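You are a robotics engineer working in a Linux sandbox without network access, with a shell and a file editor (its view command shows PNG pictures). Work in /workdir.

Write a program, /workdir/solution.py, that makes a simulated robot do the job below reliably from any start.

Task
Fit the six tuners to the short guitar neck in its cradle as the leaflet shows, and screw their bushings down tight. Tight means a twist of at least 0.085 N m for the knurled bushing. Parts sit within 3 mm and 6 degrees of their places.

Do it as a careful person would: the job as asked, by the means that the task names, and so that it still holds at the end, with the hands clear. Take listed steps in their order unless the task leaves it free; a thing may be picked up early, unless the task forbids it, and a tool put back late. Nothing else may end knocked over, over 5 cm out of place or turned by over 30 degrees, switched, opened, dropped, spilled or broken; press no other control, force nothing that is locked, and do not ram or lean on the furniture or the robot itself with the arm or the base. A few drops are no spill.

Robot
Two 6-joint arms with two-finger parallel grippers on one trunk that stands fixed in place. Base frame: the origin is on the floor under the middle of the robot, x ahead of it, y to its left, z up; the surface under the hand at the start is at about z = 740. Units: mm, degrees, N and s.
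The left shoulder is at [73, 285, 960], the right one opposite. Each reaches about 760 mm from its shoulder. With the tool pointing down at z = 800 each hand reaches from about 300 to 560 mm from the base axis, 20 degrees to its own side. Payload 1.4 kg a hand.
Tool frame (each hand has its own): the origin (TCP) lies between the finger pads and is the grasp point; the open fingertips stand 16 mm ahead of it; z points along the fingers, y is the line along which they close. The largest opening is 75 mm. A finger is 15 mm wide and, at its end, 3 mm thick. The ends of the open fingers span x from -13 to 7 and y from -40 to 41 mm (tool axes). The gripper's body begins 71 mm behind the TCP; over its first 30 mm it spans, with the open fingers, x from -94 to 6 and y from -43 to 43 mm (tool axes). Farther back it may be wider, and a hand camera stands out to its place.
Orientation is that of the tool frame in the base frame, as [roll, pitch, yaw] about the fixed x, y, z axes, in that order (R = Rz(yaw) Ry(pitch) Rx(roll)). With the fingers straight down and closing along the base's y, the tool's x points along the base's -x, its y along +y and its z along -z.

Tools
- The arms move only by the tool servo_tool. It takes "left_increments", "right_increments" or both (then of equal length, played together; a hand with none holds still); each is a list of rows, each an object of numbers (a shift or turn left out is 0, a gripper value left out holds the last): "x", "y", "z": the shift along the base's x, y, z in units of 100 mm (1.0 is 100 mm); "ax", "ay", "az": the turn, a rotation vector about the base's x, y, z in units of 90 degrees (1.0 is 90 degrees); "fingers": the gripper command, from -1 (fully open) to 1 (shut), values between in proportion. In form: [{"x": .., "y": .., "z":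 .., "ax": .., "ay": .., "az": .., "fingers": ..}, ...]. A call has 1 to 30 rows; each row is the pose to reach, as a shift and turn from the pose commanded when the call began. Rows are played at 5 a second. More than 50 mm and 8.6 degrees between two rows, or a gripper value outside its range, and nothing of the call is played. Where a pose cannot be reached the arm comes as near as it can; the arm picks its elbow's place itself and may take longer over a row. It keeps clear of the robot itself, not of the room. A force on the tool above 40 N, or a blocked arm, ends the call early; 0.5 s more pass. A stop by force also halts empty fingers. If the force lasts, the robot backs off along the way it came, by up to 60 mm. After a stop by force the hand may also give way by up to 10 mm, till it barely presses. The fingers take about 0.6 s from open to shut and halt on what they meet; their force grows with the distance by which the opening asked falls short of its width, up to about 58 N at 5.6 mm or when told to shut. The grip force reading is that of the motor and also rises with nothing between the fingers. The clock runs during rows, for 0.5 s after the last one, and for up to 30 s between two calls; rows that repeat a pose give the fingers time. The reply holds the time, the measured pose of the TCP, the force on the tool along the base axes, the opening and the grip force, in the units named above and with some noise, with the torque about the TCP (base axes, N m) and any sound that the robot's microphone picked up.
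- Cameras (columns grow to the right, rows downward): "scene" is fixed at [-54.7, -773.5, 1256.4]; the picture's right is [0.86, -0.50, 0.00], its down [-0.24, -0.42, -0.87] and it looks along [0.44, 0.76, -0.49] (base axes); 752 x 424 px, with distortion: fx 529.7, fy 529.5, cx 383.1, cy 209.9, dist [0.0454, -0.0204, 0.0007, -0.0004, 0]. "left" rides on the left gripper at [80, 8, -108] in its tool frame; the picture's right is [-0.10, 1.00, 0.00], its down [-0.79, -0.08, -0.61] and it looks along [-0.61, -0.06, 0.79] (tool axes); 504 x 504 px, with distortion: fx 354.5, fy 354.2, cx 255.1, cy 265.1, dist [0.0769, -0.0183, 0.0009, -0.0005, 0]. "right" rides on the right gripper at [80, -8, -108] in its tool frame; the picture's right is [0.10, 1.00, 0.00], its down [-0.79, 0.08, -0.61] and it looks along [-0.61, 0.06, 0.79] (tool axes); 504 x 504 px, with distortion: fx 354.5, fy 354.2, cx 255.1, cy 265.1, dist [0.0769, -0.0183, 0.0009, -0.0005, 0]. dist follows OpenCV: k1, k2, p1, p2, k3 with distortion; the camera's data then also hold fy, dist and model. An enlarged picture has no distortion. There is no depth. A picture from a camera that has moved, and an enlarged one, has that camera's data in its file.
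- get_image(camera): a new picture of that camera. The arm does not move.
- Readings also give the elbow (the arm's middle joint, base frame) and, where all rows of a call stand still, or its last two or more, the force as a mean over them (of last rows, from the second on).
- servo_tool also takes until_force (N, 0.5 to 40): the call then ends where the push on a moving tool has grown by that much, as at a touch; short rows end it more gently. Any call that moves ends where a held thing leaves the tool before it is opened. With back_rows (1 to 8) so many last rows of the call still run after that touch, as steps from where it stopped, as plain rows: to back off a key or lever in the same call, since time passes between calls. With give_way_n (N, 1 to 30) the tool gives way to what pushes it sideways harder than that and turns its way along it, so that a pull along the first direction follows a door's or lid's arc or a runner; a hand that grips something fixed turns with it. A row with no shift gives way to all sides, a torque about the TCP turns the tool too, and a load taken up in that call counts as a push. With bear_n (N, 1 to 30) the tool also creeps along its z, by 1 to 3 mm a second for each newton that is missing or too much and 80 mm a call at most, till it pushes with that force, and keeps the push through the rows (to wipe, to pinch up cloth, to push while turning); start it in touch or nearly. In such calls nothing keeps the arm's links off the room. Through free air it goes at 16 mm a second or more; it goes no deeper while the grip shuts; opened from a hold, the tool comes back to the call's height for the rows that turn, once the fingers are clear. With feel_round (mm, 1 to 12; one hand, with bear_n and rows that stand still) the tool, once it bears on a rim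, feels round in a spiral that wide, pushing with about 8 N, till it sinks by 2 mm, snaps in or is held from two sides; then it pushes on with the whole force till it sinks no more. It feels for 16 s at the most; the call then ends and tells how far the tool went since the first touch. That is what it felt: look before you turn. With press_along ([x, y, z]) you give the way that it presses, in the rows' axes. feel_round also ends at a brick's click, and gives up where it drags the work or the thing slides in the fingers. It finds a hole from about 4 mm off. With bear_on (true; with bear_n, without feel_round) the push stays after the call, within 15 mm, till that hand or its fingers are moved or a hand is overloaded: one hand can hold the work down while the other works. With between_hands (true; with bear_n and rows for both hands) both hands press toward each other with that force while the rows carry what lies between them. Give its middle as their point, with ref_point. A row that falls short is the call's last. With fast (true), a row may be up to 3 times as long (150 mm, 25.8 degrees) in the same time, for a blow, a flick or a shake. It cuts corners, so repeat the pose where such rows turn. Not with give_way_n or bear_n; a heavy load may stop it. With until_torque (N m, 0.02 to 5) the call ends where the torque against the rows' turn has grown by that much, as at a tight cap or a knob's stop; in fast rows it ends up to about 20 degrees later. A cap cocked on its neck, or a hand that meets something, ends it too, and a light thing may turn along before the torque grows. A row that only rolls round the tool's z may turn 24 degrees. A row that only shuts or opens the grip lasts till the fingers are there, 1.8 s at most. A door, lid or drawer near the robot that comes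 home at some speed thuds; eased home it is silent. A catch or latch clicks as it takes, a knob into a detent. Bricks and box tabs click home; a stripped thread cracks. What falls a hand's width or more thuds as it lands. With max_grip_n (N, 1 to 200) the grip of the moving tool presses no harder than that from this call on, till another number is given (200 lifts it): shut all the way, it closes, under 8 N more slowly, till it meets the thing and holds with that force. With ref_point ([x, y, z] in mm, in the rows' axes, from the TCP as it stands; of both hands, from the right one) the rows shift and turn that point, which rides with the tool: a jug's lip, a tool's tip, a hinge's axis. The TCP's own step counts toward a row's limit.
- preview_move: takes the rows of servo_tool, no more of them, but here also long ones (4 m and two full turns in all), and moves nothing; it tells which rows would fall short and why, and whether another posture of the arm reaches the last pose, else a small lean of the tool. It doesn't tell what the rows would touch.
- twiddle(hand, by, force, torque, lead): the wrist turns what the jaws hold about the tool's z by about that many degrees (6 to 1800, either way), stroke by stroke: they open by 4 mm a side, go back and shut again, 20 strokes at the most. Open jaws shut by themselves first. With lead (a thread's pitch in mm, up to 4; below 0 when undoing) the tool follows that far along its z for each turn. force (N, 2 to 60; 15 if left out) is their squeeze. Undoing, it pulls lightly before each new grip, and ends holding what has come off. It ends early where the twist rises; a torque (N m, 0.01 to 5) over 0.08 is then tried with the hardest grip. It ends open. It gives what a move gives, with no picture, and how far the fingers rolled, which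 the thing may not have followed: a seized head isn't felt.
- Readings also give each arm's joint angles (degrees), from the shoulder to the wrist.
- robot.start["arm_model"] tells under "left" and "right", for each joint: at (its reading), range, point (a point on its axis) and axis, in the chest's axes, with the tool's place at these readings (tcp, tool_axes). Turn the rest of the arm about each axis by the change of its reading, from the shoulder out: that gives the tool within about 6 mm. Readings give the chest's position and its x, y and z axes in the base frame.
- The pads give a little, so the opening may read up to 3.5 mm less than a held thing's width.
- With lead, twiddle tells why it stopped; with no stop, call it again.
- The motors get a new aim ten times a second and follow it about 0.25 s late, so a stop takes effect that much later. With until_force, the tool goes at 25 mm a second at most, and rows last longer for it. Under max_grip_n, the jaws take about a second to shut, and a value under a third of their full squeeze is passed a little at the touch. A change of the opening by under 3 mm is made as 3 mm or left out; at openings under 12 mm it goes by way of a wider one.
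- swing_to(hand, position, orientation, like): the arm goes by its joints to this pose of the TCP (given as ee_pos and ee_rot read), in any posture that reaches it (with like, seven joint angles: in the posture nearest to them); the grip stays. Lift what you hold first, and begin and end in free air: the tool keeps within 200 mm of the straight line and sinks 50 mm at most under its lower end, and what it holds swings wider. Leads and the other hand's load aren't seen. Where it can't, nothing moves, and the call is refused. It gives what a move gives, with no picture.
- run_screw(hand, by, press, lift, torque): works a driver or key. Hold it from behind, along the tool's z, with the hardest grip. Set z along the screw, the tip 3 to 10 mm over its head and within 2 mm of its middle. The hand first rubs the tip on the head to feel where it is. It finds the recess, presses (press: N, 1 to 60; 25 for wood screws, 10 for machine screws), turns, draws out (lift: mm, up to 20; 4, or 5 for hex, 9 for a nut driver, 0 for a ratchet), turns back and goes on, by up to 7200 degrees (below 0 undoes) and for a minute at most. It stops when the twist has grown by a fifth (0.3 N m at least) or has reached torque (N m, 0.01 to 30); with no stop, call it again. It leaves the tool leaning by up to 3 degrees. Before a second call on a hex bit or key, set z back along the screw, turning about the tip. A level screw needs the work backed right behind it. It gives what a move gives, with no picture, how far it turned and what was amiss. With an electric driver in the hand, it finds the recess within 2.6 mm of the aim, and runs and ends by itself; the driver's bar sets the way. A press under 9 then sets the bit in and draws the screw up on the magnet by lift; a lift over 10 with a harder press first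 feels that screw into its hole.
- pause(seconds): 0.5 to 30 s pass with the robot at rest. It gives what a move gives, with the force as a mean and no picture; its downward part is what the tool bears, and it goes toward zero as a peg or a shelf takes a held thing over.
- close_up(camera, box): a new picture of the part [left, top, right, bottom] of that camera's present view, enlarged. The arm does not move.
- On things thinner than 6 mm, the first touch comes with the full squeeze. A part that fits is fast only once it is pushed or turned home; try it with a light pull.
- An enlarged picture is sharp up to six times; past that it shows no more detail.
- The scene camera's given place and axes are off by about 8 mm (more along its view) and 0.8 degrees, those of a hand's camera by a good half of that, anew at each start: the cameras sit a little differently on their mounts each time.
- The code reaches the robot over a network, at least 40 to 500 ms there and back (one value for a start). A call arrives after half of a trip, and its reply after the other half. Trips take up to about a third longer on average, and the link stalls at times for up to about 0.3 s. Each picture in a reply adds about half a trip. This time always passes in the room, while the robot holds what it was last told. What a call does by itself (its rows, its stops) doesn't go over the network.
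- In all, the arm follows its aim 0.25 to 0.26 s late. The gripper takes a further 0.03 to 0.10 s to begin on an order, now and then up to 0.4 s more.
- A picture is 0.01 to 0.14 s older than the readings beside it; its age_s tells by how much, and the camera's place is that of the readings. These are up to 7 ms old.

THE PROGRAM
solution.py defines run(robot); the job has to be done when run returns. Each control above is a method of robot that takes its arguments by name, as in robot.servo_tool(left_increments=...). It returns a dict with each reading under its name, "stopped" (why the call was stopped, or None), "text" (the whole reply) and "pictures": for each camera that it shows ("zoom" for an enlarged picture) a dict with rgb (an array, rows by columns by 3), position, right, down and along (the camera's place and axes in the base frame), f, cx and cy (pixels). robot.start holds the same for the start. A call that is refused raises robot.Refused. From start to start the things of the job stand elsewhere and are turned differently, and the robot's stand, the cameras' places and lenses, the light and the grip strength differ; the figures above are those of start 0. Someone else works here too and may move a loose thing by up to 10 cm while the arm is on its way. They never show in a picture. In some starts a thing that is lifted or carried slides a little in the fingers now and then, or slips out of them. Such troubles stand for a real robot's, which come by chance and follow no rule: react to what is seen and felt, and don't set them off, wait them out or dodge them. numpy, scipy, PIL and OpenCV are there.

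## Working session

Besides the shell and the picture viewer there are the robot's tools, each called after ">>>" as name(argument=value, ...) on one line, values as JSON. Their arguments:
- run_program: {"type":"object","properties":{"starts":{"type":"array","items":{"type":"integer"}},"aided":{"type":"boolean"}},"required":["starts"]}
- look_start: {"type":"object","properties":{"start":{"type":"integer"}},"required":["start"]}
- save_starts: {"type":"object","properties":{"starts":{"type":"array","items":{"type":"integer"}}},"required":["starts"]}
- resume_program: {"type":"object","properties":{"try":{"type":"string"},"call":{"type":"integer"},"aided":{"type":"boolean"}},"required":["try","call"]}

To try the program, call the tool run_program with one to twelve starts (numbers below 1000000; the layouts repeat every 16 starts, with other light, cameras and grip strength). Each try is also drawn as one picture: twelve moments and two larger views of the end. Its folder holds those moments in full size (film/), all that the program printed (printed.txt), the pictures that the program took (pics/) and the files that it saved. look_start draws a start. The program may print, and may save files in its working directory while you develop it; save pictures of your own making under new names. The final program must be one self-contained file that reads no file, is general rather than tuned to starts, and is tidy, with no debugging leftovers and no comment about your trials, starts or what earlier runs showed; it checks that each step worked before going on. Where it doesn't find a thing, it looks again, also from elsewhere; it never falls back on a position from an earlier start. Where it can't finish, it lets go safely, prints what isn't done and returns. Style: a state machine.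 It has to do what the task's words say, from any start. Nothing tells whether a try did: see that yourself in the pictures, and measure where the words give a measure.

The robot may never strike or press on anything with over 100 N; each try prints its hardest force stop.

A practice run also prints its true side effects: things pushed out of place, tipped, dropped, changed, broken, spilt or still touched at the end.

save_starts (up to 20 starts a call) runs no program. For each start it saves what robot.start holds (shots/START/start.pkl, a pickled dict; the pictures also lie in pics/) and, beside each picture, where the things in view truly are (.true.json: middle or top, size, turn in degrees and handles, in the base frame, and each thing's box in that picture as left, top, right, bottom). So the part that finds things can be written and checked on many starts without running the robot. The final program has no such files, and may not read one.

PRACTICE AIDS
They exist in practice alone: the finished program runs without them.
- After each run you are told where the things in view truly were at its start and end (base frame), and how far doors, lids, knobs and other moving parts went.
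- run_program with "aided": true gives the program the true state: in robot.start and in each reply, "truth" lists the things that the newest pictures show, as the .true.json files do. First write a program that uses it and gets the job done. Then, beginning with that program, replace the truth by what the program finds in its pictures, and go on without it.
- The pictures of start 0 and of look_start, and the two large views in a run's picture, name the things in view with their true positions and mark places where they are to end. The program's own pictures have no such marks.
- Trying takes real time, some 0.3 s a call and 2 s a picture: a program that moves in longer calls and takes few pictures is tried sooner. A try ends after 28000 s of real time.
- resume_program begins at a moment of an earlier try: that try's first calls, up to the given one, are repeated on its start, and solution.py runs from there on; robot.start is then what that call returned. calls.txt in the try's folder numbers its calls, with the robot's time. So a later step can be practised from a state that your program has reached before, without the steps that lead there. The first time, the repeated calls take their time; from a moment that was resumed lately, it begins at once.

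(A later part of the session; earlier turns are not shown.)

```bash
cd /workdir; cat src/8_planning*; cat src/7_scene*
```

```text
# ---------------------------------------------------------------- choosing grasps

HOVER, LAST_LOOK = 55, 18
RELAY, DROPS = 7, (0, 3)
STROKE_STEP = 5

Choice = namedtuple("Choice", "cost thing arm grip tool")


def backed(tools, distance, slant=2):
    """Tool poses drawn back the way they come: up, along the fingers and off the trunk, between the fingers' flats."""
    off_trunk = np.multiply.outer(np.clip((215 - tools[..., 0, 3]) / 50, 0, 0.9), X)
    closing, way = tools[..., :3, 1], unit(Z - slant * tools[..., :3, 2])
    way = np.where(off_trunk > 0, np.maximum(way, off_trunk), way)
    return shifted(tools, distance * unit(way - closing * (closing * way).sum(-1, keepdims=True)))


def reachable(arm, tools):
    """Whether the fingers point down well enough and the joints stay within their ranges."""
    good = (tools[..., 2, 2] < -0.45) & (np.abs(tools[..., 2, 1]) < 0.6)
    if good.any():
        q = inverse(arm.side, tools[good])
        good[good] = ((q > JOINT_LOW) & (q < JOINT_HIGH)).all(-1)
    return good


def reach_cost(arm, tools):
    """What it costs to bring the joints to each tool pose; infinite where they can't get there."""
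    margin = np.minimum(arm.margin(tools), arm.margin(raised(tools, HOVER)))
    elbow = arm.joints(tools)[:, 2]
    return np.where(margin > 1, np.maximum(8 - margin, 0) / 4 + np.maximum(55 - elbow, 0) / 10, np.inf)


def room_cost(arm, tools, grip_, relief, thinning=1):
    """What it costs to have the hand this close to other things; infinite where it would touch them."""
    body = hand_skin(grip_.width + 1, grip_.opening)[::thinning]
    least, ample = [arm.room(relief, tools, body, margin) for margin in (2, 5)]
    for height in (20, HOVER):
        least = np.minimum(least, arm.room(relief, backed(tools, height), body[::3], 2))
    return np.where(least > 1.5, np.clip(3 - ample, 0, 6) / 2, np.inf)


def effort(arm, tools, grip_, relief):
    """The cost of each tool pose, from a rough outline of the hand."""
    cost, good = np.full(tools.shape[:-2], np.inf), reachable(arm, tools)
    if good.any():
        cost[good] = reach_cost(arm, tools[good]) + room_cost(arm, tools[good], grip_, relief, 11)
    return cost


def cheapest(arm, tools, costs, grip_, relief, watched=None, bound=np.inf):
    """The best of many tool poses over which the camera sees a watched point, and its cost.

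    The cost is infinite if none of them costs less than the bound."""
    tools, costs = tools.reshape(-1, 4, 4), costs.ravel()
    order = np.argsort(costs)[:(costs < bound).sum()]
    order, best = order[reachable(arm, tools[order])], (np.inf, np.eye(4))
    for batch in np.split(order, range(150, len(order), 150)):
        batch = batch[costs[batch] < bound]
        if len(batch) == 0:
            break
        total = costs[batch] + reach_cost(arm, tools[batch]) + arm.journey(tools[batch]) / 4
        if watched is not None:
            for height, surcharge in ((HOVER, np.inf), (LAST_LOOK, 2)):
                cameras = backed(tools[batch], height) @ arm.mount()
                askew = angle(watched - cameras[:, :3, 3], cameras[:, :3, 2]) > 30
                total[askew | relief.hides(watched, cameras[:, :3, 3], 5)] += surcharge
        hopeful = total + room_cost(arm, tools[batch], grip_, relief, 11) < bound
        if hopeful.any():
            total = total[hopeful] + room_cost(arm, tools[batch[hopeful]], grip_, relief)
            if total.min() < bound:
                bound, best = total.min(), (total.min(), tools[batch[hopeful][total.argmin()]])
    return best


def clearings(scene, arms, count=5):
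    """Free places on the table, spread out, at which a part can be laid down."""
    relief = scene.relief()
    room = cv2.distanceTransform(np.uint8(relief.widened(0) < TABLE + 1), cv2.DIST_L2, 5)
    points = apply(scene.cradle.pose, grid((400, 400), 10) + (TABLE - BLOCK_TOP) * Z)
    room = room[tuple(relief.cells(points).T)]
    distance = np.min([np.abs(length((points - ARM_BASE[arm.side])[:, :2]) - 400) for arm in arms], 0)
    merit = np.minimum(room, 110) - np.maximum(distance - 60, 0) / 2
    merit[(room < 45) | (points[:, 0] < max(scene.cradle.position[0] - 120, 260))] = -np.inf
    chosen = []
    while len(chosen) < count and merit.max() > -np.inf:
        chosen.append(points[merit.argmax()])
        merit[length(points - chosen[-1]) < 110] = -np.inf
    return np.reshape(chosen, (-1, 3))


def can_fit(grip_, grasps, leeway):
    """Whether a part can be fitted that is held with these tool poses, given in its own frame."""
    up = grasps[..., 2, :3]
    lean = np.degrees(np.arctan2(-up[..., :1], -up[..., 2:]))
    return (np.abs(lean - grip_.fitting).min(-1, initial=90) < leeway) & (np.abs(up[..., 1]) < 0.26)


class Route:
    """The cheapest ways to get a part to one of its goals, laying it down and taking it anew where need be."""

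    def __init__(self, kind, goals, scene, arms):
        self.kind, self.goals, self.scene, self.arms = kind, goals, scene, arms
        self.options = [(arm, grip_) for arm in arms for grip_ in kind.grips]
        self.spins = pose(rotation=kind.likenesses[0][kind.likenesses[1] == 0])
        self.relief = scene.relief(*scene.strays(), *(scene.fitted(TUNERS).values() if kind is BUSHINGS else ()))
        self.onward = [self.fitting(arm, grip_) for arm, grip_ in self.options]
        self.stages, self.values = np.zeros((0, 4, 4)), np.zeros(0)

    def fitting(self, arm, grip_):
        """What it costs to fit the part, for each direction of a grip."""
        costs, serves = np.full(len(grip_.tools), np.inf), can_fit(grip_, grip_.tools[:, 0], 1)
        tools = grip_.tools[serves, 0]
        poses = self.goals[:, None] @ self.spins
        costs[serves] = 1.5 * effort(arm, poses[:, :, None] @ tools, grip_, self.relief).min((0, 1))
        return costs + angle(grip_.tools[:, 0, :3, 2], -Z) / 15

    def add_stages(self):
        """Takes in the ways that lead over poses on the table."""
        places, direct = clearings(self.scene, self.arms), self.onward
        rest, tip, surcharge = map(np.array, zip(*self.kind.laydowns))
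        rotations = (about(Z, np.arange(0, 360, 30)) @ (turn(tip) @ turn(rest))[:, None]).reshape(-1, 3, 3)
        points = places[:, None] * [1, 1, 0] + np.outer(resting(self.kind, rotations, TABLE), Z)
        points = points + rotations @ (self.kind.anchor - self.kind.shape.corners.mean(0)) * [1, 1, 0]
        stages = anchored(self.kind, points, rotations).reshape(len(places), len(rest), -1, 4, 4)
        costs = [effort(arm, stages[..., None, None, :, :] @ grip_.shallow, grip_, self.relief).min(-1)
                 for arm, grip_ in self.options]
        settled = [np.argmin(length(rest - way) + length(tip)) for way in rest]
        for _ in range(4):
            values = np.min([(cost + grip_.costs.min(1) + onward).min(-1)
                             for cost, (_, grip_), onward in zip(costs, self.options, self.onward)], 0)
            values = values[:, settled] + surcharge[:, None] + RELAY
            self.onward = [np.minimum(ending, (cost + values[..., None]).min((0, 1, 2), initial=np.inf))
                           for cost, ending in zip(costs, direct)]
        self.stages = np.vstack([raised(stages, drop).reshape(-1, 4, 4) for drop in DROPS])
        self.values = np.add.outer(DROPS, values).ravel()

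    def pick(self, part, like=None, bound=np.inf):
        """The best way to take a part, keeping to an earlier choice as far as that is still good."""
        turns, surcharge = self.kind.likenesses
        relief, choices = self.scene.relief(part), []
        corners = apply(part.pose, part.shape.corners)
        sunk = np.clip((relief.under(corners[:, None] + grid(5, 5)).min(1) - corners[:, 2]).max(), 0, 3)
        poses = anchored(self.kind, part.anchor + sunk * Z, part.pose[:3, :3] @ turns)
        for (arm, grip_), onward in zip(self.options, self.onward):
            way, direction = np.nonzero(reachable(arm, poses[:, None] @ grip_.tools[:, 0]) & (onward < bound))
            tools = poses[way, None] @ grip_.tools[direction]
            costs = (surcharge[way] + onward[direction])[:, None] + grip_.costs[direction] + 2 * part.mishaps
            if like is not None:
                likeness = (tools[..., :3, :3] * like.tool[:3, :3]).sum((-1, -2))
                costs = costs + 3 * ((likeness < 2.96) | (arm is not like.arm) | (grip_ is not like.grip))
            cost, tool = cheapest(arm, tools, costs, grip_, relief, part.anchor, bound)
            choices.append(Choice(cost, part, arm, grip_, raised(tool, -sunk)))
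            bound = min(bound, cost)
        return min(choices, key=lambda choice: choice.cost)

    def easiest(self, parts):
        """The best way to take any of the parts, by way of the table if there is no good straight one."""
        choice = self.pick(parts[0])
        for part in parts[1:]:
            choice = min(choice, self.pick(part, bound=choice.cost), key=lambda choice: choice.cost)
        if choice.cost < RELAY + 3 or len(self.stages):
            return choice
        self.add_stages()
        return self.easiest(parts) if len(self.stages) else choice

    def destination(self, hold):
        """Where to take the held part: its pose at a goal or on the table."""
        grasp = inv(hold.offset)
        tools = np.vstack([self.goals, self.stages])[:, None] @ self.spins @ grasp
        costs = np.r_[np.full(len(self.goals), 0 if can_fit(hold.grip, grasp, 7) else np.inf), self.values]
        cost, tool = cheapest(hold.arm, tools, costs.repeat(len(self.spins)), hold.grip, self.scene.relief(hold.thing))
        if cost == np.inf and not len(self.stages):
            self.add_stages()
            if len(self.stages):
                return self.destination(hold)
        if cost == np.inf:
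            raise Trouble(f"the {self.kind.name} can't be brought on as it lies in the fingers")
        return tool @ hold.offset


def neck_choice(arm, scene, goal):
    """The best way to take the neck for laying it down at a goal."""
    costs = NECK_GRIP.costs + effort(arm, goal @ NECK_GRIP.tools, NECK_GRIP, scene.relief(scene.neck))
    cost, tool = cheapest(arm, scene.neck.pose @ NECK_GRIP.tools, costs, NECK_GRIP, scene.relief(scene.neck))
    return Choice(cost, scene.neck, arm, NECK_GRIP, tool)


def strokes(arms, foot, relief):
    """The arm and the tool poses, in clockwise order, for the longest screwing stroke about a point."""
    best = (-np.inf, None, None)
    for arm in arms:
        yaws = bearing(foot - ARM_BASE[arm.side]) + np.arange(130, -131, -STROKE_STEP)
        for lean in (0, 5, 10, 15, 20, 25):
            corner = pose(rotation=hand(0, lean)) @ pose([-lean / 6, 0, -TIP])
            tools = pose(foot, about(Z, yaws)) @ corner
            usable = (arm.margin(tools) > 4) & (arm.joints(tools)[:, 2] > 42)
            usable &= arm.room(relief, tools, hand_skin(14, 25), 2) > 0.5
            runs = np.split(np.arange(len(yaws)), np.flatnonzero(np.diff(usable)) + 1)
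            run = max(runs, key=lambda run: usable[run].sum())
            merit = 5 * usable[run].sum() - 2 * lean - 3 * np.maximum(60 - arm.joints(tools[run])[:, 2], 0).max()
            if usable[run].sum() > 12 and merit > best[0]:
                best = merit, arm, tools[run]
    if best[1] is None:
        raise Trouble("neither arm can turn a bushing at its post")
    return best[1:]
# ---------------------------------------------------------------- what is where

ON_TABLE = (3, 3, 0.3, 0.05, 0.05, 0.3)


def flat_on(T, z):
    return pose([*T[:2, 3], z], about(Z, bearing(T[:3, 0])))


class Part(Thing):
    """A tuner or a bushing; place is its index in PLACES once it is fitted."""

    def __init__(self, kind, T):
        super().__init__(kind.shape, T)
        self.kind, self.place, self.mishaps = kind, None, 0
        self.turned, self.tight = 0, False

    @property
    def anchor(self):
        return apply(self.pose, self.kind.anchor)

    @property
    def middle(self):
        return apply(self.pose, (self.shape.corners.min(0) + self.shape.corners.max(0)) / 2)


class Scene:
    """What the cameras have shown so far."""

    def __init__(self):
        self.trunk, self.bounds = Thing(TRUNK, np.eye(4)), Thing(UNSEEN, np.eye(4))
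        self.cradle = self.neck = self.board = self.leaflet = None
        self.parts, self.dismissed = [], []
        self.seen = np.zeros(CHART.shape[:2], bool)

    def things(self, *but):
        known = [self.trunk, self.cradle, self.neck, self.board, self.leaflet, *self.parts]
        return [thing for thing in known if thing is not None and thing not in but]

    def forget(self, thing):
        self.parts = [part for part in self.parts if part is not thing]
        if thing is self.neck:
            self.neck = None

    def relief(self, *but):
        return Relief([self.bounds, *self.things(self.trunk, *but)])

    def loose(self, kind=None):
        return [part for part in self.parts if part.place is None and kind in (None, part.kind)]

    def fitted(self, kind):
        return {part.place: part for part in self.parts if part.place is not None and part.kind is kind}

    def strays(self):
        """The loose parts that lie on the block or on the headstock over it."""
        return [part for part in self.loose() if part.middle[2] > BLOCK_TOP and length(part.middle - self.cradle.position) < 90]

    def missing(self, kind):
        return len(PLACES) - len(self.loose(kind)) - len(self.fitted(kind))

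    def pocket(self, place):
        """The pose of a tuner in its pocket."""
        return self.cradle.pose @ pose(PLACES[place] - POCKET_DEPTH * Z, about(Z, bearing(PLACES[place] * X)))

    def place_at(self, point):
        """The place that lies nearest to a point."""
        return int(length(apply(self.cradle.pose, PLACES) - point).argmin())

    def neck_error(self):
        """The shift and turn by which the neck lies off its seat."""
        return gap(NECK_SEAT, inv(self.cradle.pose) @ self.neck.pose)

    def onto(self, view, *subjects):
        """The view of the subjects, past everything else."""
        return view.past(self.things(self.board, *subjects))

    def level(self, view, pixel):
        """The height of what a part lies on that shows at a pixel."""
        levels = np.arange(BLOCK_TOP + 40, TABLE - 0.1, -0.2)
        points = view.at_height(np.tile(pixel, (len(levels), 1)), levels[:, None] + 7)
        ground = Relief(self.things(self.trunk, self.leaflet, *self.parts)).under(points[:, None] + grid(4, 4)).min(1)
        return levels[np.argmax(ground >= levels - 0.1)]

    def track(self, thing, view, spread, reach=0, least=0.35):
        """Follows a thing to where the view shows it; tells whether it does."""
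        view = self.onto(view, thing)
        found = (best_fit(thing.shape, [thing.pose], view, reach, spread) if reach
                 else fit(thing.shape, thing.pose, [view], spread, (4, 3, 2, 1, 0.7, 0.5)))
        if found.support > least:
            thing.pose = found.pose
        return found.support > least

    def in_sight(self, thing, view):
        """How many of a thing's edge samples lie in plain view."""
        return len(self.onto(view, thing).edges(thing.shape, thing.pose)[0])

    def examine(self, arm, point, level):
        """Enlarges a spot, and notes the part that it turns out to be."""
        view = self.onto(arm.look(point, 100))
        for kind in (BUSHINGS, TUNERS):
            found = identify(kind, view, view.project(point), level)
            hidden = view.shows(apply(found.pose, kind.shape.corners)).mean() < 0.6
            if found.support > kind.proof + 0.22 * hidden:
                part, place = Part(kind, found.pose), self.place_at(found.pose[:3, 3])
                if kind is BUSHINGS and self.on_post(part, place):
                    part.place = place
                self.parts = [other for other in self.parts if length(other.anchor - part.anchor) > 11] + [part]
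                return
        self.dismissed.append(point)

    def take_stock(self, arm, keen=False):
        """Brings the loose parts up to date with what the arm's camera shows; if keen, also on cradle and neck."""
        view = arm.look()
        for part in self.loose():
            if self.onto(view, part).shows(part.middle + grid(14, 7), 0).mean() > 0.9 or self.in_sight(part, view) > 100:
                if not self.track(part, view, (4, 4, 2, 0.3, 0.3, 2), 13, part.kind.proof - 0.15):
                    self.forget(part)
        for pixel in spots(self.onto(view, self.cradle, self.neck) if keen else self.onto(view), 1.3 if keen else 1.5):
            level = self.level(view, pixel)
            point = view.at_height(pixel, level + 7)
            doubts = sum(length(point - other) < 9 for other in self.dismissed)
            plain = self.onto(view, self.cradle, self.neck).shows(point + grid(4, 4), 2).all()
            near = length(point - view.eye) < 450 and angle(view.eye - point, Z) < 62
            if plain and near and doubts < 2 and self.within(point):
                self.examine(arm, point, level)
        shown = chart([view.past(self.things(self.board, *self.parts))], TABLE + 7, lambda _: np.ones(view.size)) > 0.9
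        near = length(CHART - view.eye[:2]) < 1.1 * (view.eye[2] - TABLE)
        self.seen |= near & (cv2.erode(np.uint8(shown), disc(2)) > 0)
        return view

    def within(self, points):
        local = (points[..., :2] - self.cradle.position[:2]) @ self.cradle.pose[:2, :2]
        return ((local > WORK_AREA[0]) & (local < WORK_AREA[1])).all(-1)

    def unseen(self, focus):
        """The middle of the patch that is most worth looking at near a focus, or None if all is seen."""
        ground = (self.relief().under(CHART, 10) < TABLE + 20) & (CHART[..., 0] > 150)
        share = cv2.GaussianBlur(np.float32(ground & self.within(CHART) & ~self.seen), (0, 0), 40 / CELL)
        worth = np.where((share > 0.2) & ground & ~self.seen, share * np.exp(-length(CHART - focus[:2]) / 130), 0)
        if worth.max() > 0:
            point = CHART.reshape(-1, 2)[worth.argmax()]
            self.seen |= length(CHART - point) < 40
            return np.r_[point, TABLE]

    def sight(self, part, arm):
        """Measures a loose part from close by; tells whether it is there."""
        view = self.onto(arm.look(part.middle, 1.2 * np.ptp(part.shape.corners, axis=0).max() + 30), part)
        pixel = view.project(part.anchor)
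        found = best_fit(part.shape, [part.pose], view, 5)
        mistaken = upended(part.kind, found.pose, view)
        if mistaken or found.support < part.kind.proof + 0.1:
            anew = identify(part.kind, view, pixel, self.level(view, pixel))
            found = anew if mistaken or anew.support > max(found.support, part.kind.proof) else found
        if found.support > part.kind.proof - 0.1:
            part.pose = found.pose
        return found.support > part.kind.proof - 0.1

    # ---- the large things

    def find_large_things(self, views):
        views = [view.past([self.trunk, self.cradle]) for view in views]
        if self.neck is None:
            fits = [find_large(NECK, NECK_PATCHES, z, views) for z in (TABLE + HEAD_THICKNESS, BLOCK_TOP + NECK_SEAT[2, 3])]
            found = max(fits, key=lambda found: found.support)
            askew = fit(NECK, found.pose, views, (9, 9, 9, 2, 5, 2), (9, 6, 4, 3, 2))
            found = askew if askew.support > found.support + 0.12 else found
            self.neck = Thing(NECK, found.pose) if found.support > 0.45 else None
        if self.board is None:
            found = find_large(BOARD, BOARD_PATCHES, TABLE + BOARD_THICKNESS, views)
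            T = max(spin(found.pose, (0, 180)), key=lambda T: support(PEGS, T, views, grid(2, 0.5), 0.7).max())
            self.board = Thing(BOARD, T) if found.support > 0.45 else None
        if self.leaflet is None:
            found = find_large(LEAFLET, LEAFLET_PATCHES, TABLE, views)
            if found.support > 0.4:
                self.leaflet, self.bounds = Thing(LEAFLET, found.pose), Thing(NEIGHBOURS, self.cradle.pose)

    def track_large_things(self, view):
        """Follows the board and the loose neck; tells whether they are still there, and forgets them if not."""
        if self.board and self.in_sight(self.board, view) > 40 and not self.track(self.board, view, ON_TABLE, least=0.3):
            self.board = None
            return False
        if not self.neck_over_block() and self.in_sight(self.neck, view) > 40 and not self.track(self.neck, view, ON_TABLE):
            self.neck = None
        return self.neck is not None

    def track_fretboard(self, view):
        """Follows the lying neck by its sides; tells whether these and its frets are about where they were."""
        if not self.track(self.neck, view, (6, 2, 1, 0.1, 0.3, 0.5)):
            return False
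        along = [self.neck.pose[:3, 1]]
        shifts = grid(112, 8, along)
        scores = np.array([support(FRETS, T, [view], grid(4, 0.5, along), 0.6).max() for T in shifted(self.neck.pose, shifts)])
        return scores[length(shifts) < 36].max() > scores.max() - 0.2

    def track_neck(self, view):
        """Follows the neck while it is carried, and may have turned in the fingers."""
        if self.track(self.neck, view, (4, 4, 4, 1.5, 3, 1.5), least=0.6):
            return True
        middle = pose([0, NECK_MIDDLE, 0])
        tips = pose(rotation=turn(grid((8, 10), (2, 5), (X, Y))))
        view = self.onto(view, self.neck)
        rough = search(NECK, self.neck.pose @ middle @ tips @ inv(middle), [view], grid(16, 2), 2)[:3]
        found = max([fit(NECK, T, [view], (6, 6, 6, 2, 4, 2), (5, 4, 3, 2, 1, 0.7, 0.5)) for T in rough],
                    key=lambda found: found.support)
        if found.support > 0.45:
            self.neck.pose = found.pose
        return found.support > 0.45

    def local(self, thing, view):
        """The move that takes the cradle or the neck from where it is noted to where this view shows it."""
        views = [self.onto(view, thing)]
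        starts = thing.pose, search(thing.shape, [thing.pose], views, grid(6, 1), 0.7)[0]
        found = max([fit(thing.shape, T, views, (3, 3, 1, 0.3, 0.3, 0.5), (2, 1, 0.7, 0.5), thing.pose) for T in starts],
                    key=lambda found: found.support)
        if found.support < 0.2:
            raise Trouble("the cradle or the neck is not where it was")
        return found.pose @ inv(thing.pose)

    def neck_over_block(self):
        return self.neck is not None and length(self.neck_error()[:2]) < 70

    def neck_is_seated(self):
        """Whether the neck lies level, at the height at which it rests on the tuners and in the saddle."""
        _, _, height, pitch, roll, _ = np.abs(self.neck_error())
        return height < 2 and pitch < 0.6 and roll < 1.8

    def track_cradle(self, view):
        """Follows the cradle, or the neck where that lies on it; tells whether the view shows it."""
        if self.neck.position[2] > BLOCK_TOP:
            if not self.track_neck(view):
                return False
            if self.fitted(BUSHINGS) or self.neck_is_seated():
                self.neck.pose = flat_on(self.neck.pose, BLOCK_TOP + NECK_SEAT[2, 3])
                self.track(self.neck, view, ON_TABLE)
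            T = self.neck.pose @ inv(NECK_SEAT) if self.neck_is_seated() else self.cradle.pose
        else:
            view, spread = self.onto(view, self.cradle), (10, 10, 1, 0.3, 0.3, 3)
            fits = fit(CRADLE, self.cradle.pose, [view], spread, (3, 2, 1, 0.7, 0.5)), find_cradle(view, spread)
            found = max(fits, key=lambda found: found.support)
            if found.support < 0.33:
                return False
            T = found.pose
        if (strides(gap(self.cradle.pose, T)) > (2.5, 1)).any():
            self.cradle.pose = flat_on(T, BLOCK_TOP)
        return True

    # ---- fitted parts

    def goal(self, kind, place):
        """The pose at which a held part is let go into its place."""
        return raised(self.pocket(place), 4) if kind is TUNERS else self.neck.pose @ pose(PLACES[place] + 7 * Z)

    def on_post(self, bushing, place):
        return tilt(bushing.pose) < 15 and length(apply(self.cradle.pose @ NECK_SEAT, PLACES[place]) - bushing.position) < 7

    def post_top(self, place, view):
        tuner = self.fitted(TUNERS)[place]
        move = self.local(self.neck, view)
        T = move @ self.neck.pose @ pose(PLACES[place] - (NECK_SEAT[2, 3] + POCKET_DEPTH) * Z)
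        found = fit(POST, T, [self.onto(view, tuner)], (0.5, 0.5, 0.05, 0.01, 0.01, 0.01), (1, 0.7, 0.5, 0.4))
        return apply(found.pose if found.support > 0.4 else T, POST_TOP * Z)

    def check_tuner(self, part, view):
        """Tells whether a tuner sits in its pocket; if not, it counts as loose or as lost."""
        ground, tolerance = (self.neck, 3) if self.neck_over_block() else (self.cradle, 1.8)
        move, pocket = self.local(ground, view), self.pocket(part.place)
        part.pose = move @ pocket
        seen = self.track(part, view, (2, 2, 1, 3, 3, 3), 3, 0.4)
        error = gap(move @ pocket, part.pose)
        part.pose = inv(move) @ part.pose
        if seen and length(error[:3]) < tolerance and length(error[3:]) < 6.5:
            return True
        part.place = None
        if not seen:
            self.forget(part)
        return False

    def check_bushing(self, part, view):
        """How high a bushing's head stands over the headstock; None if it isn't on its post, and then it counts as lost."""
        hole, fits = self.neck.pose @ pose(PLACES[part.place]), {}
        views = [self.onto(view, part, self.fitted(TUNERS).get(part.place))]
        for height in (1, 3, 5, 7):
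            rough = search(mounted(height), [hole], views, grid(4, 0.5))[0]
            fits[height] = fit(mounted(height), rough, views, (2, 2, 0.2, 1, 1, 0.01), (0.7, 0.5, 0.4))
        height = max(fits, key=lambda height: fits[height].support)
        if fits[height].support < 0.68:
            self.forget(part)
            return None
        part.pose = raised(fits[height].pose, height - STEM)
        return height
```

```bash
cd /workdir; head -c 29000 src/9_job*
```

```text
# ---------------------------------------------------------------- the job

class State(Enum):
    """Each state is carried out by the Job's method of the same name, which returns the next one."""
    CALIBRATE = "calibrate"
    SURVEY = "survey"
    DECIDE = "decide"
    SEARCH = "search"
    FETCH = "fetch"
    CARRY = "carry"
    SEAT_TUNER = "seat_tuner"
    LAY_NECK = "lay_neck"
    LIFT_NECK_OFF = "lift_neck_off"
    SET_BUSHING = "set_bushing"
    SCREW = "screw"
    INSPECT = "inspect"
    RECOVER = "recover"
    FINISH = "finish"


# A thing in the fingers; offset is its pose in the tool's frame.
Hold = namedtuple("Hold", "arm thing grip offset")

FIRST_LOOKS = [pose([320, y, 980], hand(yaw, 8)) for y, yaw in ((30, -15), (180, 0), (-60, -30))]
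OVERVIEW = [(60, -190), (170, -60), (170, 100), (170, 280)]
LIFT = 75
TWIST, THREAD = 0.1, 6 * 360
MOST_TROUBLES, MOST_STEPS, MOST_SEARCHES = 25, 400, 3


class Job:
    def __init__(self, robot):
        self.robot = robot
        self.arms = self.left, self.right = Arm("left", robot), Arm("right", robot)
        self.scene = Scene()
        self.out = set(self.arms)
        self.hold = self.route = self.place = self.goal = self.neck_home = None
        self.focus, self.searches, self.eyes = None, 0, []
        self.calibrated = self.neck_seated = self.inspected = False
        self.troubles = 0

    def run(self, state=State.CALIBRATE):
        for _ in range(MOST_STEPS):
            if state is State.FINISH or self.troubles > MOST_TROUBLES:
                break
            try:
                state = getattr(self, state.value)()
            except Exception as trouble:
                print(f"Trouble in {state.name}: {trouble}")
                self.troubles += 1
                state = State.RECOVER
        self.finish()

    # ---- getting about

    def obstacles(self):
        return self.scene.relief(*([self.hold.thing] if self.hold else []))

    def park(self, arm):
        side = np.sign(ARM_BASE[arm.side][1])
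        arm.travel(pose([230, 495 * side, 990], hand(45 * side)), self.obstacles())
        self.out.discard(arm)

    def go(self, arm, T, opening=None, beside=None):
        """Brings a tool to a pose, with the other arm parked unless it is to stay beside."""
        for other in self.out - {arm, beside}:
            self.park(other)
        self.out.add(arm)
        arm.travel(T, self.obstacles(), opening)

    def face(self, point, distance, unlike=()):
        """Brings one of the cameras to where it sees a point; returns its arm, or None if neither can."""
        relief = self.obstacles()
        options = [(arm.vantage(point, distance, relief, unlike), arm) for arm in self.arms]
        (cost, T), arm = min(options, key=lambda option: option[0][0] + 1.5 * (option[1] not in self.out))
        if cost < np.inf:
            self.go(arm, T, OPEN)
            return arm

    # ---- finding out what is where

    def calibrate(self):
        scene = self.scene
        for arm in self.arms:
            arm.errors[:] = 0
            arm.take_charge()
        for T in FIRST_LOOKS:
            self.go(self.left, T, OPEN)
            found = find_cradle(self.left.look(), (15, 15, 15, 6, 6, 6))
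            if found.support > 0.4:
                break
        else:
            raise Trouble("the cradle is not to be seen")
        scene.cradle = Thing(CRADLE, flat_on(found.pose, BLOCK_TOP))
        scene.bounds = Thing(UNSURVEYED, scene.cradle.pose)
        sightings = []
        for arm in self.arms:
            for count, T in enumerate(calibration_tour(arm, scene.cradle.position, self.obstacles(), 12)):
                self.go(arm, T, {1: 45, 2: 16}.get(count, OPEN))
                sightings += sight_cradle(arm, scene.cradle, count == 0) + (sight_fingers(arm) if count < 3 else [])
                misfits = calibrate(sightings, scene.cradle) if sightings else []
            if sum(misfit < 8 for misfit, seen in zip(misfits, sightings) if seen.arm is arm) < 9:
                raise Trouble(f"the {arm.side} arm's pictures of the cradle don't agree")
        self.calibrated, self.focus = True, scene.cradle.position + [60, -180, 0]
        return State.SURVEY

    def survey(self):
        scene, views = self.scene, []
        for _ in range(3):
            unlike = [view.eye for view in views]
            for x, y in OVERVIEW:
                arm = self.face(apply(scene.cradle.pose, [x, y, TABLE - BLOCK_TOP]), 400, unlike)
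                views += [arm.look()] if arm else []
            scene.find_large_things(views)
            if scene.neck and scene.board and scene.leaflet:
                break
        if scene.neck is None:
            raise Trouble("the neck is not to be seen")
        if self.neck_home is None:
            self.neck_home = scene.neck.pose
        return State.DECIDE

    def decide(self):
        scene = self.scene
        if scene.neck is None:
            return State.SURVEY
        if len(scene.fitted(TUNERS)) < len(PLACES) and scene.neck_over_block():
            return State.FINISH if scene.fitted(BUSHINGS) else State.LIFT_NECK_OFF
        if max(scene.missing(TUNERS), scene.missing(BUSHINGS)) > 0 and self.searches < MOST_SEARCHES:
            return State.SEARCH
        if len(scene.fitted(TUNERS)) < len(PLACES):
            return State.FETCH if scene.loose(TUNERS) else State.FINISH
        if not self.neck_seated:
            return State.LAY_NECK if self.inspected else State.INSPECT
        if len(scene.fitted(BUSHINGS)) < len(PLACES) and scene.loose(BUSHINGS):
            return State.FETCH
        if not all(part.tight for part in scene.fitted(BUSHINGS).values()):
            return State.SCREW
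        return State.FINISH if self.inspected else State.INSPECT

    def look_for(self, point, searches=0):
        """Starts a new search round a point."""
        self.focus, self.searches = point, searches
        self.scene.seen[:], self.scene.dismissed = False, []

    def search(self):
        point = self.scene.unseen(self.focus)
        if point is None:
            self.look_for(self.focus, self.searches + 1)
            return State.DECIDE
        unlike = [eye for eye, aim in self.eyes if length(aim - point) < 100] if self.searches else []
        arm = self.face(point, 320 - 40 * self.searches, unlike)
        if arm:
            keen = self.searches > 0 or self.troubles > 0 and length(point - self.focus) < 150
            self.eyes.append((self.scene.take_stock(arm, keen).eye, point))
        return State.DECIDE

    # ---- taking and carrying

    def fetch(self):
        scene = self.scene
        kind = BUSHINGS if self.neck_seated else TUNERS
        goals = np.array([scene.goal(kind, place) for place in range(len(PLACES)) if place not in scene.fitted(kind)])
        self.route = Route(kind, goals, scene, self.arms)
        choice = self.route.easiest([part for part in scene.strays() if part.kind is kind] or scene.loose(kind))
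        if choice.cost == np.inf:
            raise Trouble(f"there is no way to take a {kind.name}")
        part = choice.thing
        for _ in range(4):
            self.go(choice.arm, backed(choice.tool, HOVER), choice.grip.opening)
            if not scene.track_large_things(scene.take_stock(choice.arm)):
                self.look_for(part.position)
                return State.SURVEY
            if part not in scene.parts or not scene.sight(part, choice.arm):
                scene.forget(part)
                self.look_for(part.position)
                return State.DECIDE
            earlier, choice = choice, self.route.pick(part, choice)
            if choice.cost > earlier.cost + RELAY:
                return State.DECIDE
            same = choice.arm is earlier.arm and choice.grip is earlier.grip
            if same and (strides(gap(earlier.tool, choice.tool)) < (12, 12)).all():
                self.take(choice, 75)
                return State.CARRY
        raise Trouble(f"the {kind.name} looks different from every side")

    def take(self, choice, size):
        """From above a thing: goes down with an eye on it, grips and lifts."""
        _, thing, arm, grip_, tool = choice
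        grasp = inv(thing.pose) @ tool

        def aim():
            self.scene.track(thing, arm.look(apply(thing.pose @ grasp, TIP * Z), size), (3, 3, 1, 1, 1, 1))
            return thing.pose @ grasp

        arm.line(backed(tool, LAST_LOOK), hold=2)
        tool = aim()
        arm.line(backed(tool, 6), stride=8, hold=2)
        arm.creep(tool, gain=0.3, hold=2)
        tool = aim()
        if length(gap(arm.tool(), tool)[:3]) > 1.5 and arm.tool()[2, 3] < tool[2, 3] + 5:
            arm.creep(tool, hold=2)
        if arm.tool()[2, 3] > tool[2, 3] + 3:
            raise Trouble("the fingers met something on their way down")
        arm.grip(0)
        if abs(arm.width - grip_.width) > 2 + grip_.width / 10:
            raise Trouble(f"the jaws closed on {arm.width:.0f} mm instead of {grip_.width}")
        offset = inv(arm.tool()) @ thing.pose
        centring = (inv(grasp) - offset)[1, 3] * Y
        self.hold = Hold(arm, thing, grip_, shifted(offset, centring / 2))
        arm.load = apply(self.hold.offset, thing.shape.corners)
        arm.line(raised(tool, 10), stride=5, hold=0)
        arm.line(raised(tool, LIFT) if thing is self.scene.neck else raised(backed(tool, HOVER, 0), 10), hold=2)

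    def study_hold(self, view, depth=0.3):
        """Measures how the part lies in the fingers; depth is how unsure its distance from the camera is."""
        arm, part, _, offset = self.hold
        part.pose = view.tool @ offset
        view = self.scene.onto(view, part)
        sight = unit(part.middle - view.eye)
        axes = np.transpose([np.cross(view.tool[:3, 1], sight), view.tool[:3, 1], sight])
        found = fit(part.shape, part.pose, [view], (2, 1, depth, 2, 5, 2), (2, 1.5, 1, 0.7, 0.5), axes=axes)
        if found.support < part.kind.proof or length(gap(part.pose, found.pose)[:3]) > 2.5:
            turns = [about(Y, np.arange(-42, 43, 6)), about(unit(np.cross(offset[:3, 2], Y)), np.arange(-70, 71, 14))]
            centre = pose(TIP * Z / 2)
            turned = best_fit(part.shape, view.tool @ centre @ pose(rotation=np.vstack(turns)) @ inv(centre) @ offset, view, 8)
            found = turned if turned.support > found.support + 0.1 else found
        if found.support < part.kind.proof - 0.15:
            raise Trouble(f"the {part.kind.name} is not to be made out in the fingers")
        part.pose = found.pose @ END_OVER_END if upended(part.kind, found.pose, view) else found.pose
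        if part.kind is BUSHINGS:
            part.pose = spin(part.pose, bearing(view.tool[:3, 1] @ part.pose[:3, :3]) - 90)
        self.hold = self.hold._replace(offset=inv(view.tool) @ part.pose)
        arm.load = apply(self.hold.offset, part.shape.corners)

    def carry(self):
        arm, part, _, offset = self.hold
        part.pose = arm.tool() @ offset
        self.study_hold(arm.look(part.middle, 70), 3)
        T = self.route.destination(self.hold)
        fitting = T[2, 3] > BLOCK_TOP - POCKET_DEPTH
        self.go(arm, raised(T, 35 if fitting else HOVER) @ inv(self.hold.offset))
        if fitting:
            self.place, self.goal = self.scene.place_at(T[:3, 3]), T
            return State.SET_BUSHING if part.kind is BUSHINGS else State.SEAT_TUNER
        part.pose = arm.tool() @ self.hold.offset
        self.study_hold(arm.look(part.middle, 70))
        self.lay_down(T)
        if not self.scene.sight(part, arm):
            self.scene.forget(part)
            self.look_for(part.position)
        return State.DECIDE

    def lay_down(self, T):
        arm, tool = self.hold.arm, T @ inv(self.hold.offset)
        arm.line(raised(tool, 8), stride=12)
        arm.creep(raised(tool, -0.5), hold=2)
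        self.let_go()

    def let_go(self):
        """Opens the fingers and draws them clear."""
        arm, thing, grip_, offset = self.hold
        tool = arm.tool()
        thing.pose, self.hold, arm.load = tool @ offset, None, np.zeros((0, 3))
        arm.grip(grip_.opening)
        arm.line(backed(tool, 12), stride=6, hold=0)
        arm.line(backed(tool, 45), hold=2)

    # ---- fitting

    def enter(self, find_mouth, overtravel):
        """Brings the held part into an opening; returns its pose at the opening's mouth.

        find_mouth gives that pose from a view, and the view's size; where the part lands on the rim,
        the touch tells how far it is from the camera, and the next try goes a little to one side."""
        arm, part, _, planned = self.hold

        def aim():
            part.pose = arm.tool() @ self.hold.offset
            view = arm.look((part.middle + self.goal[:3, 3]) / 2, 125 if part.kind is TUNERS else 100)
            self.study_hold(view)
            if (strides(gap(planned, self.hold.offset)) > (5, 8)).any():
                raise Trouble(f"the {part.kind.name} has slid in the fingers")
            return find_mouth(view), view.eye

        mouth, eye = aim()
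        arm.line(raised(mouth, 13) @ inv(self.hold.offset), hold=2)
        for aside in (0, 0, 0, 0.7, -0.7, 0, 1.3, -1.3, 0, 0.7, -0.7, 2, -2):
            mouth, eye = aim()
            arm.line(raised(mouth, 5) @ inv(self.hold.offset), stride=4, hold=2)
            mouth, eye = aim()
            mouth = shifted(mouth, aside * unit((mouth[:3, 3] - eye) * [1, 1, 0]))
            arm.creep(raised(mouth, 2) @ inv(self.hold.offset))
            unloaded = arm.force[2]
            if all(self.sink(mouth, depth, unloaded) for depth in overtravel):
                return mouth
            mouth, eye = aim()
            sight = unit(part.position - eye)
            correction = np.clip((mouth[2, 3] - part.position[2]) / sight[2], -1.5, 1.5) * sight
            self.hold = self.hold._replace(offset=shifted(self.hold.offset, correction @ arm.tool()[:3, :3]))
            arm.line(raised(mouth, 13) @ inv(self.hold.offset), stride=8)
        raise Trouble(f"the {part.kind.name} won't go into its place")

    def sink(self, mouth, depth, unloaded):
        """Lowers the held part to a depth under the mouth; tells whether it went there freely."""
        arm, tool = self.hold.arm, raised(mouth, -depth) @ inv(self.hold.offset)
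        arm.creep(tool, hold=2)
        return (arm.tool()[2, 3] - tool[2, 3]) / 2 + (arm.force[2] - unloaded) / 8 < 1.7

    def seat_tuner(self):
        scene, (arm, part, _, _) = self.scene, self.hold
        pocket = scene.pocket(self.place)
        mouth = self.enter(lambda view: scene.local(scene.cradle, view) @ raised(pocket, POCKET_DEPTH), [4.5])
        depth = min(POCKET_DEPTH, apply(inv(self.hold.offset), TIP * Z)[2])
        arm.creep(shifted(mouth, -0.8 * mouth[:3, 0] - depth * Z) @ inv(self.hold.offset), gain=0)
        self.let_go()
        part.place, self.inspected = self.place, False
        if not scene.check_tuner(part, arm.look(part.middle, 130)):
            part.mishaps += 1
            self.look_for(part.position)
        return State.DECIDE

    def set_bushing(self):
        scene, (arm, part, _, _) = self.scene, self.hold
        self.enter(lambda view: pose(scene.post_top(self.place, view), self.goal[:3, :3]), [3.5, 7.5])
        self.let_go()
        part.place, self.inspected = self.place, False
        if scene.check_bushing(part, arm.look(part.middle, 100)) is None:
            self.look_for(part.position)
        return State.DECIDE

    def take_neck(self, goal, beside=None):
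        scene, arm = self.scene, self.left
        for _ in range(3):
            choice = neck_choice(arm, scene, goal)
            if choice.cost == np.inf:
                raise Trouble("there is no way to take the neck")
            self.go(arm, backed(choice.tool, HOVER + 10), choice.grip.opening, beside)
            grasp = inv(scene.neck.pose) @ choice.tool
            if not scene.track_fretboard(arm.look()):
                scene.neck = None
                raise Trouble("the neck is no longer where it was")
            if length(gap(choice.tool, scene.neck.pose @ grasp)[:3]) < 6:
                return self.take(choice._replace(tool=scene.neck.pose @ grasp), 200)
        raise Trouble("the neck keeps shifting")

    def lay_neck(self):
        """The left hand lowers the neck over the posts, led by the right hand's camera."""
        scene, arm, watcher = self.scene, self.left, self.right
        seat = scene.cradle.pose @ NECK_SEAT
        reserved = [Thing(NECK, raised(T, LIFT)) for T in (scene.neck.pose, seat)] + [Thing(NECK_HAND, seat)]
        cost, T = watcher.vantage(seat[:3, 3], 200, Relief([scene.bounds, *scene.things(scene.trunk), *reserved]))
        if cost == np.inf:
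            raise Trouble("the right camera can't watch the posts")
        self.go(watcher, T, OPEN)
        seat = scene.local(scene.cradle, watcher.look(scene.cradle.position, 190)) @ seat
        self.inspected = False
        self.take_neck(seat, watcher)
        arm.line(raised(seat, 42) @ inv(self.hold.offset), stride=15, hold=3)

        def miss(height, gain):
            scene.neck.pose = arm.tool() @ self.hold.offset
            view = watcher.look(apply(scene.neck.pose, [0, 30, 0]), 250)
            if not scene.track_neck(view):
                raise Trouble("the neck is not to be seen over the block")
            step = gap(arm.tool() @ self.hold.offset, scene.neck.pose)
            self.hold = self.hold._replace(offset=inv(arm.tool()) @ nudged(arm.tool() @ self.hold.offset, gain * step))
            return gap(scene.neck.pose, raised(seat, height))

        for _ in range(5):
            for height, tolerance in ((38, 3), (32, 1.2)):
                for count in range(6):
                    error = miss(height, 0.6 if count else 1)
                    if length(error[:2]) < tolerance and abs(error[2]) < 2 and length(error[3:]) < 0.6:
                        break
                    arm.creep(raised(seat, height) @ inv(self.hold.offset), hold=2)
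            arm.creep(raised(seat, 21) @ inv(self.hold.offset), hold=2)
            if miss(21, 0)[2] > -4.5:
                break
            arm.line(raised(seat, 42) @ inv(self.hold.offset), stride=6, hold=2)
        else:
            raise Trouble("the neck won't go over the posts")
        for height in (10, 3, -1.5):
            arm.creep(raised(seat, height) @ inv(self.hold.offset), hold=2)
            miss(height, 0)
        self.let_go()
        scene.neck.pose, self.neck_seated = seat, True
        return State.INSPECT

    def lift_neck_off(self):
        self.take_neck(self.neck_home)
        self.neck_seated = self.inspected = False
        self.left.line(raised(self.neck_home, LIFT) @ inv(self.hold.offset), stride=15)
        self.lay_down(self.neck_home)
        return State.INSPECT

    def screw(self):
        scene = self.scene
        part = min((part for part in scene.fitted(BUSHINGS).values() if not part.tight), key=lambda part: part.mishaps)
        part.mishaps, self.inspected = part.mishaps + 1, False
        foot = apply(scene.neck.pose, PLACES[part.place] + 3.5 * Z)
        arm, tools = strokes(self.arms, foot, scene.relief(part))
        middle = tools[len(tools) // 2]
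        self.go(arm, raised(middle, 45), BUSHINGS.grips[0].opening)
        arm.line(raised(middle, 20), hold=2)
        if scene.check_bushing(part, arm.look(part.middle, 100)) is None:
            self.look_for(foot)
            raise Trouble("a bushing is no longer on its post")
        error = (part.position - foot) * [1, 1, 0]
        arm.line(shifted(middle, error), stride=8)
        self.tighten(part, arm, arm.joints(shifted(tools, error)))
        arm.grip(BUSHINGS.grips[0].opening)
        arm.line(raised(arm.tool(), 12), stride=6, hold=0)
        arm.line(raised(arm.tool(), 20), hold=2)
        height = scene.check_bushing(part, arm.look(part.middle, 100))
        part.tight = height is not None and (height < 4 or part.turned > 0.85 * THREAD)
        if not part.tight:
            raise Trouble("a bushing did not come all the way down")
        return State.DECIDE

    def tighten(self, part, arm, path):
        """Turns a bushing stroke by stroke, slower toward the end, till it has twice resisted the wanted twist."""
        grip_, resisted = BUSHINGS.grips[0], False

        def reached():
            return np.abs(path[:, 5] - arm.q[5]).argmin()

        for _ in range(int(1.5 * THREAD / STROKE_STEP / len(path)) + 1):
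            arm.follow([*path[reached():0:-4], path[0]], fast=True)
            arm.grip(0)
            if abs(arm.width - grip_.width) > 2.5:
                raise Trouble("the jaws missed the bushing's head")
            while (start := reached()) < len(path) - 4:
                if resisted:
                    rest = np.linspace(path[start], path[start + 4], 11)[1:]
                    free = arm.follow(rest, free=False, until_torque=1.2 * TWIST)
                elif part.turned + STROKE_STEP * len(path) < 0.92 * THREAD:
                    free = arm.follow(path[:start:-4][::-1], free=False, until_torque=TWIST, fast=True)
                else:
                    free = arm.follow(path[start + 1:], free=False, until_torque=TWIST)
                part.turned += STROKE_STEP * (reached() - start)
                if resisted and not free:
                    return
                resisted = not free
            arm.grip(grip_.opening)
        raise Trouble("a bushing turns on and on without drawing tight")

    # ---- checking and clearing up

    def inspect(self):
        """Looks over cradle, neck and fitted parts, and believes only what it sees."""
        scene, eyes = self.scene, []
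        for distance, size in ((210, 220), (260, 300), (330, 500)):
            arm = self.face(scene.cradle.position + 20 * Z, distance, eyes)
            if arm:
                view = arm.look(scene.cradle.position + 15 * Z, size)
                eyes.append(view.eye)
                if scene.track_cradle(view):
                    break
        else:
            scene.neck = None
            raise Trouble("the cradle or the neck on it is not to be made out")
        bushings, laid = scene.fitted(BUSHINGS), self.neck_seated
        self.neck_seated = scene.neck_is_seated()
        if laid and not self.neck_seated:
            raise Trouble("the neck does not lie in its seat")
        for place, tuner in scene.fitted(TUNERS).items():
            if not bushings and not scene.check_tuner(tuner, view):
                self.look_for(tuner.position)
        for bushing in bushings.values():
            if not bushing.tight and scene.check_bushing(bushing, view) is None:
                self.look_for(bushing.position)
        self.inspected = True
        return State.DECIDE

    def recover(self):
        """Gives a part that is still held a second chance; else empties the hands and takes a fresh look."""
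        if self.holding() and isinstance(self.hold.thing, Part) and self.hold.thing.mishaps < 2:
            self.hold.thing.mishaps += 1
            self.rise(self.hold.arm)
            return State.CARRY
        self.empty_hands()
        if not self.calibrated:
            return State.CALIBRATE
        return State.INSPECT if self.scene.neck else State.SURVEY

    def holding(self):
        return self.hold is not None and self.hold.arm.width > 0.6 * self.hold.grip.width

    def rise(self, arm):
        tool = arm.tool()
        tools = [backed(tool, height, 0) for height in np.arange(5, np.clip(BLOCK_TOP + 100 - tool[2, 3], 0, 70), 5)]
        arm.line(([tool] + [T for T in tools if arm.margin(T) > -2])[-1], stride=8, hold=2)

    def empty_hands(self):
        if self.hold:
            arm, thing = self.hold.arm, self.hold.thing
            try:
                if self.holding():
                    self.put_away()
            except Trouble as trouble:
                print(f"Letting go where the hand is: {trouble}")
                self.set_down()
            self.hold, arm.load = None, np.zeros((0, 3))
            self.scene.forget(thing)
            self.look_for(arm.tool()[:3, 3])
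        for arm in self.out:
            if arm.width < 50:
                arm.grip(arm.width + 12)
            self.rise(arm)

    def put_away(self):
        """Lays what is held on a free part of the table."""
        arm, thing, grip_, offset = self.hold
        self.rise(arm)
        if thing is self.scene.neck:
            arm.line(raised(self.neck_home, LIFT + 10) @ inv(offset), stride=15)
            return self.lay_down(self.neck_home)
        rotation = arm.tool()[:3, :3]
        height = 1.5 - (arm.body() @ rotation[2]).min()
        tools = pose(clearings(self.scene, [arm])[:, None] + height * Z, about(Z, np.arange(0, 360, 15)) @ rotation)
        cost, tool = cheapest(arm, raised(tools, 3), np.zeros(tools.shape[:2]), grip_, self.obstacles())
        if cost == np.inf:
            raise Trouble("there is no free place within reach")
        self.go(arm, raised(tool, HOVER))
        self.lay_down(raised(tool, -3) @ offset)

    def set_down(self):
        """Lowers the hand till it touches, and opens it."""
        arm, tool = self.hold.arm, self.hold.arm.tool()
        try:
            arm.line(raised(tool, TABLE - apply(tool, arm.body())[:, 2].min()), stride=5, until_force=7)
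        except Trouble as trouble:
            print(f"Touched down: {trouble}")
        self.let_go()

    def finish(self):
        try:
            self.empty_hands()
            for arm in list(self.out):
                self.park(arm)
        except (Trouble, self.robot.Refused) as trouble:
            print(f"The hands could not be parked: {trouble}")
        bushings = self.scene.fitted(BUSHINGS).values()
        left_over = {"tuners not in their pockets": len(PLACES) - len(self.scene.fitted(TUNERS)),
                     "neck not in its seat": int(not self.neck_seated),
                     "bushings not screwed tight": len(PLACES) - sum(part.tight for part in bushings)}
        undone = [f"{count} {what}" for what, count in left_over.items() if count]
        print("Not done: " + ", ".join(undone) if undone else "All six tuners are fitted and their bushings are tight.")


def run(robot):
    Job(robot).run()
```

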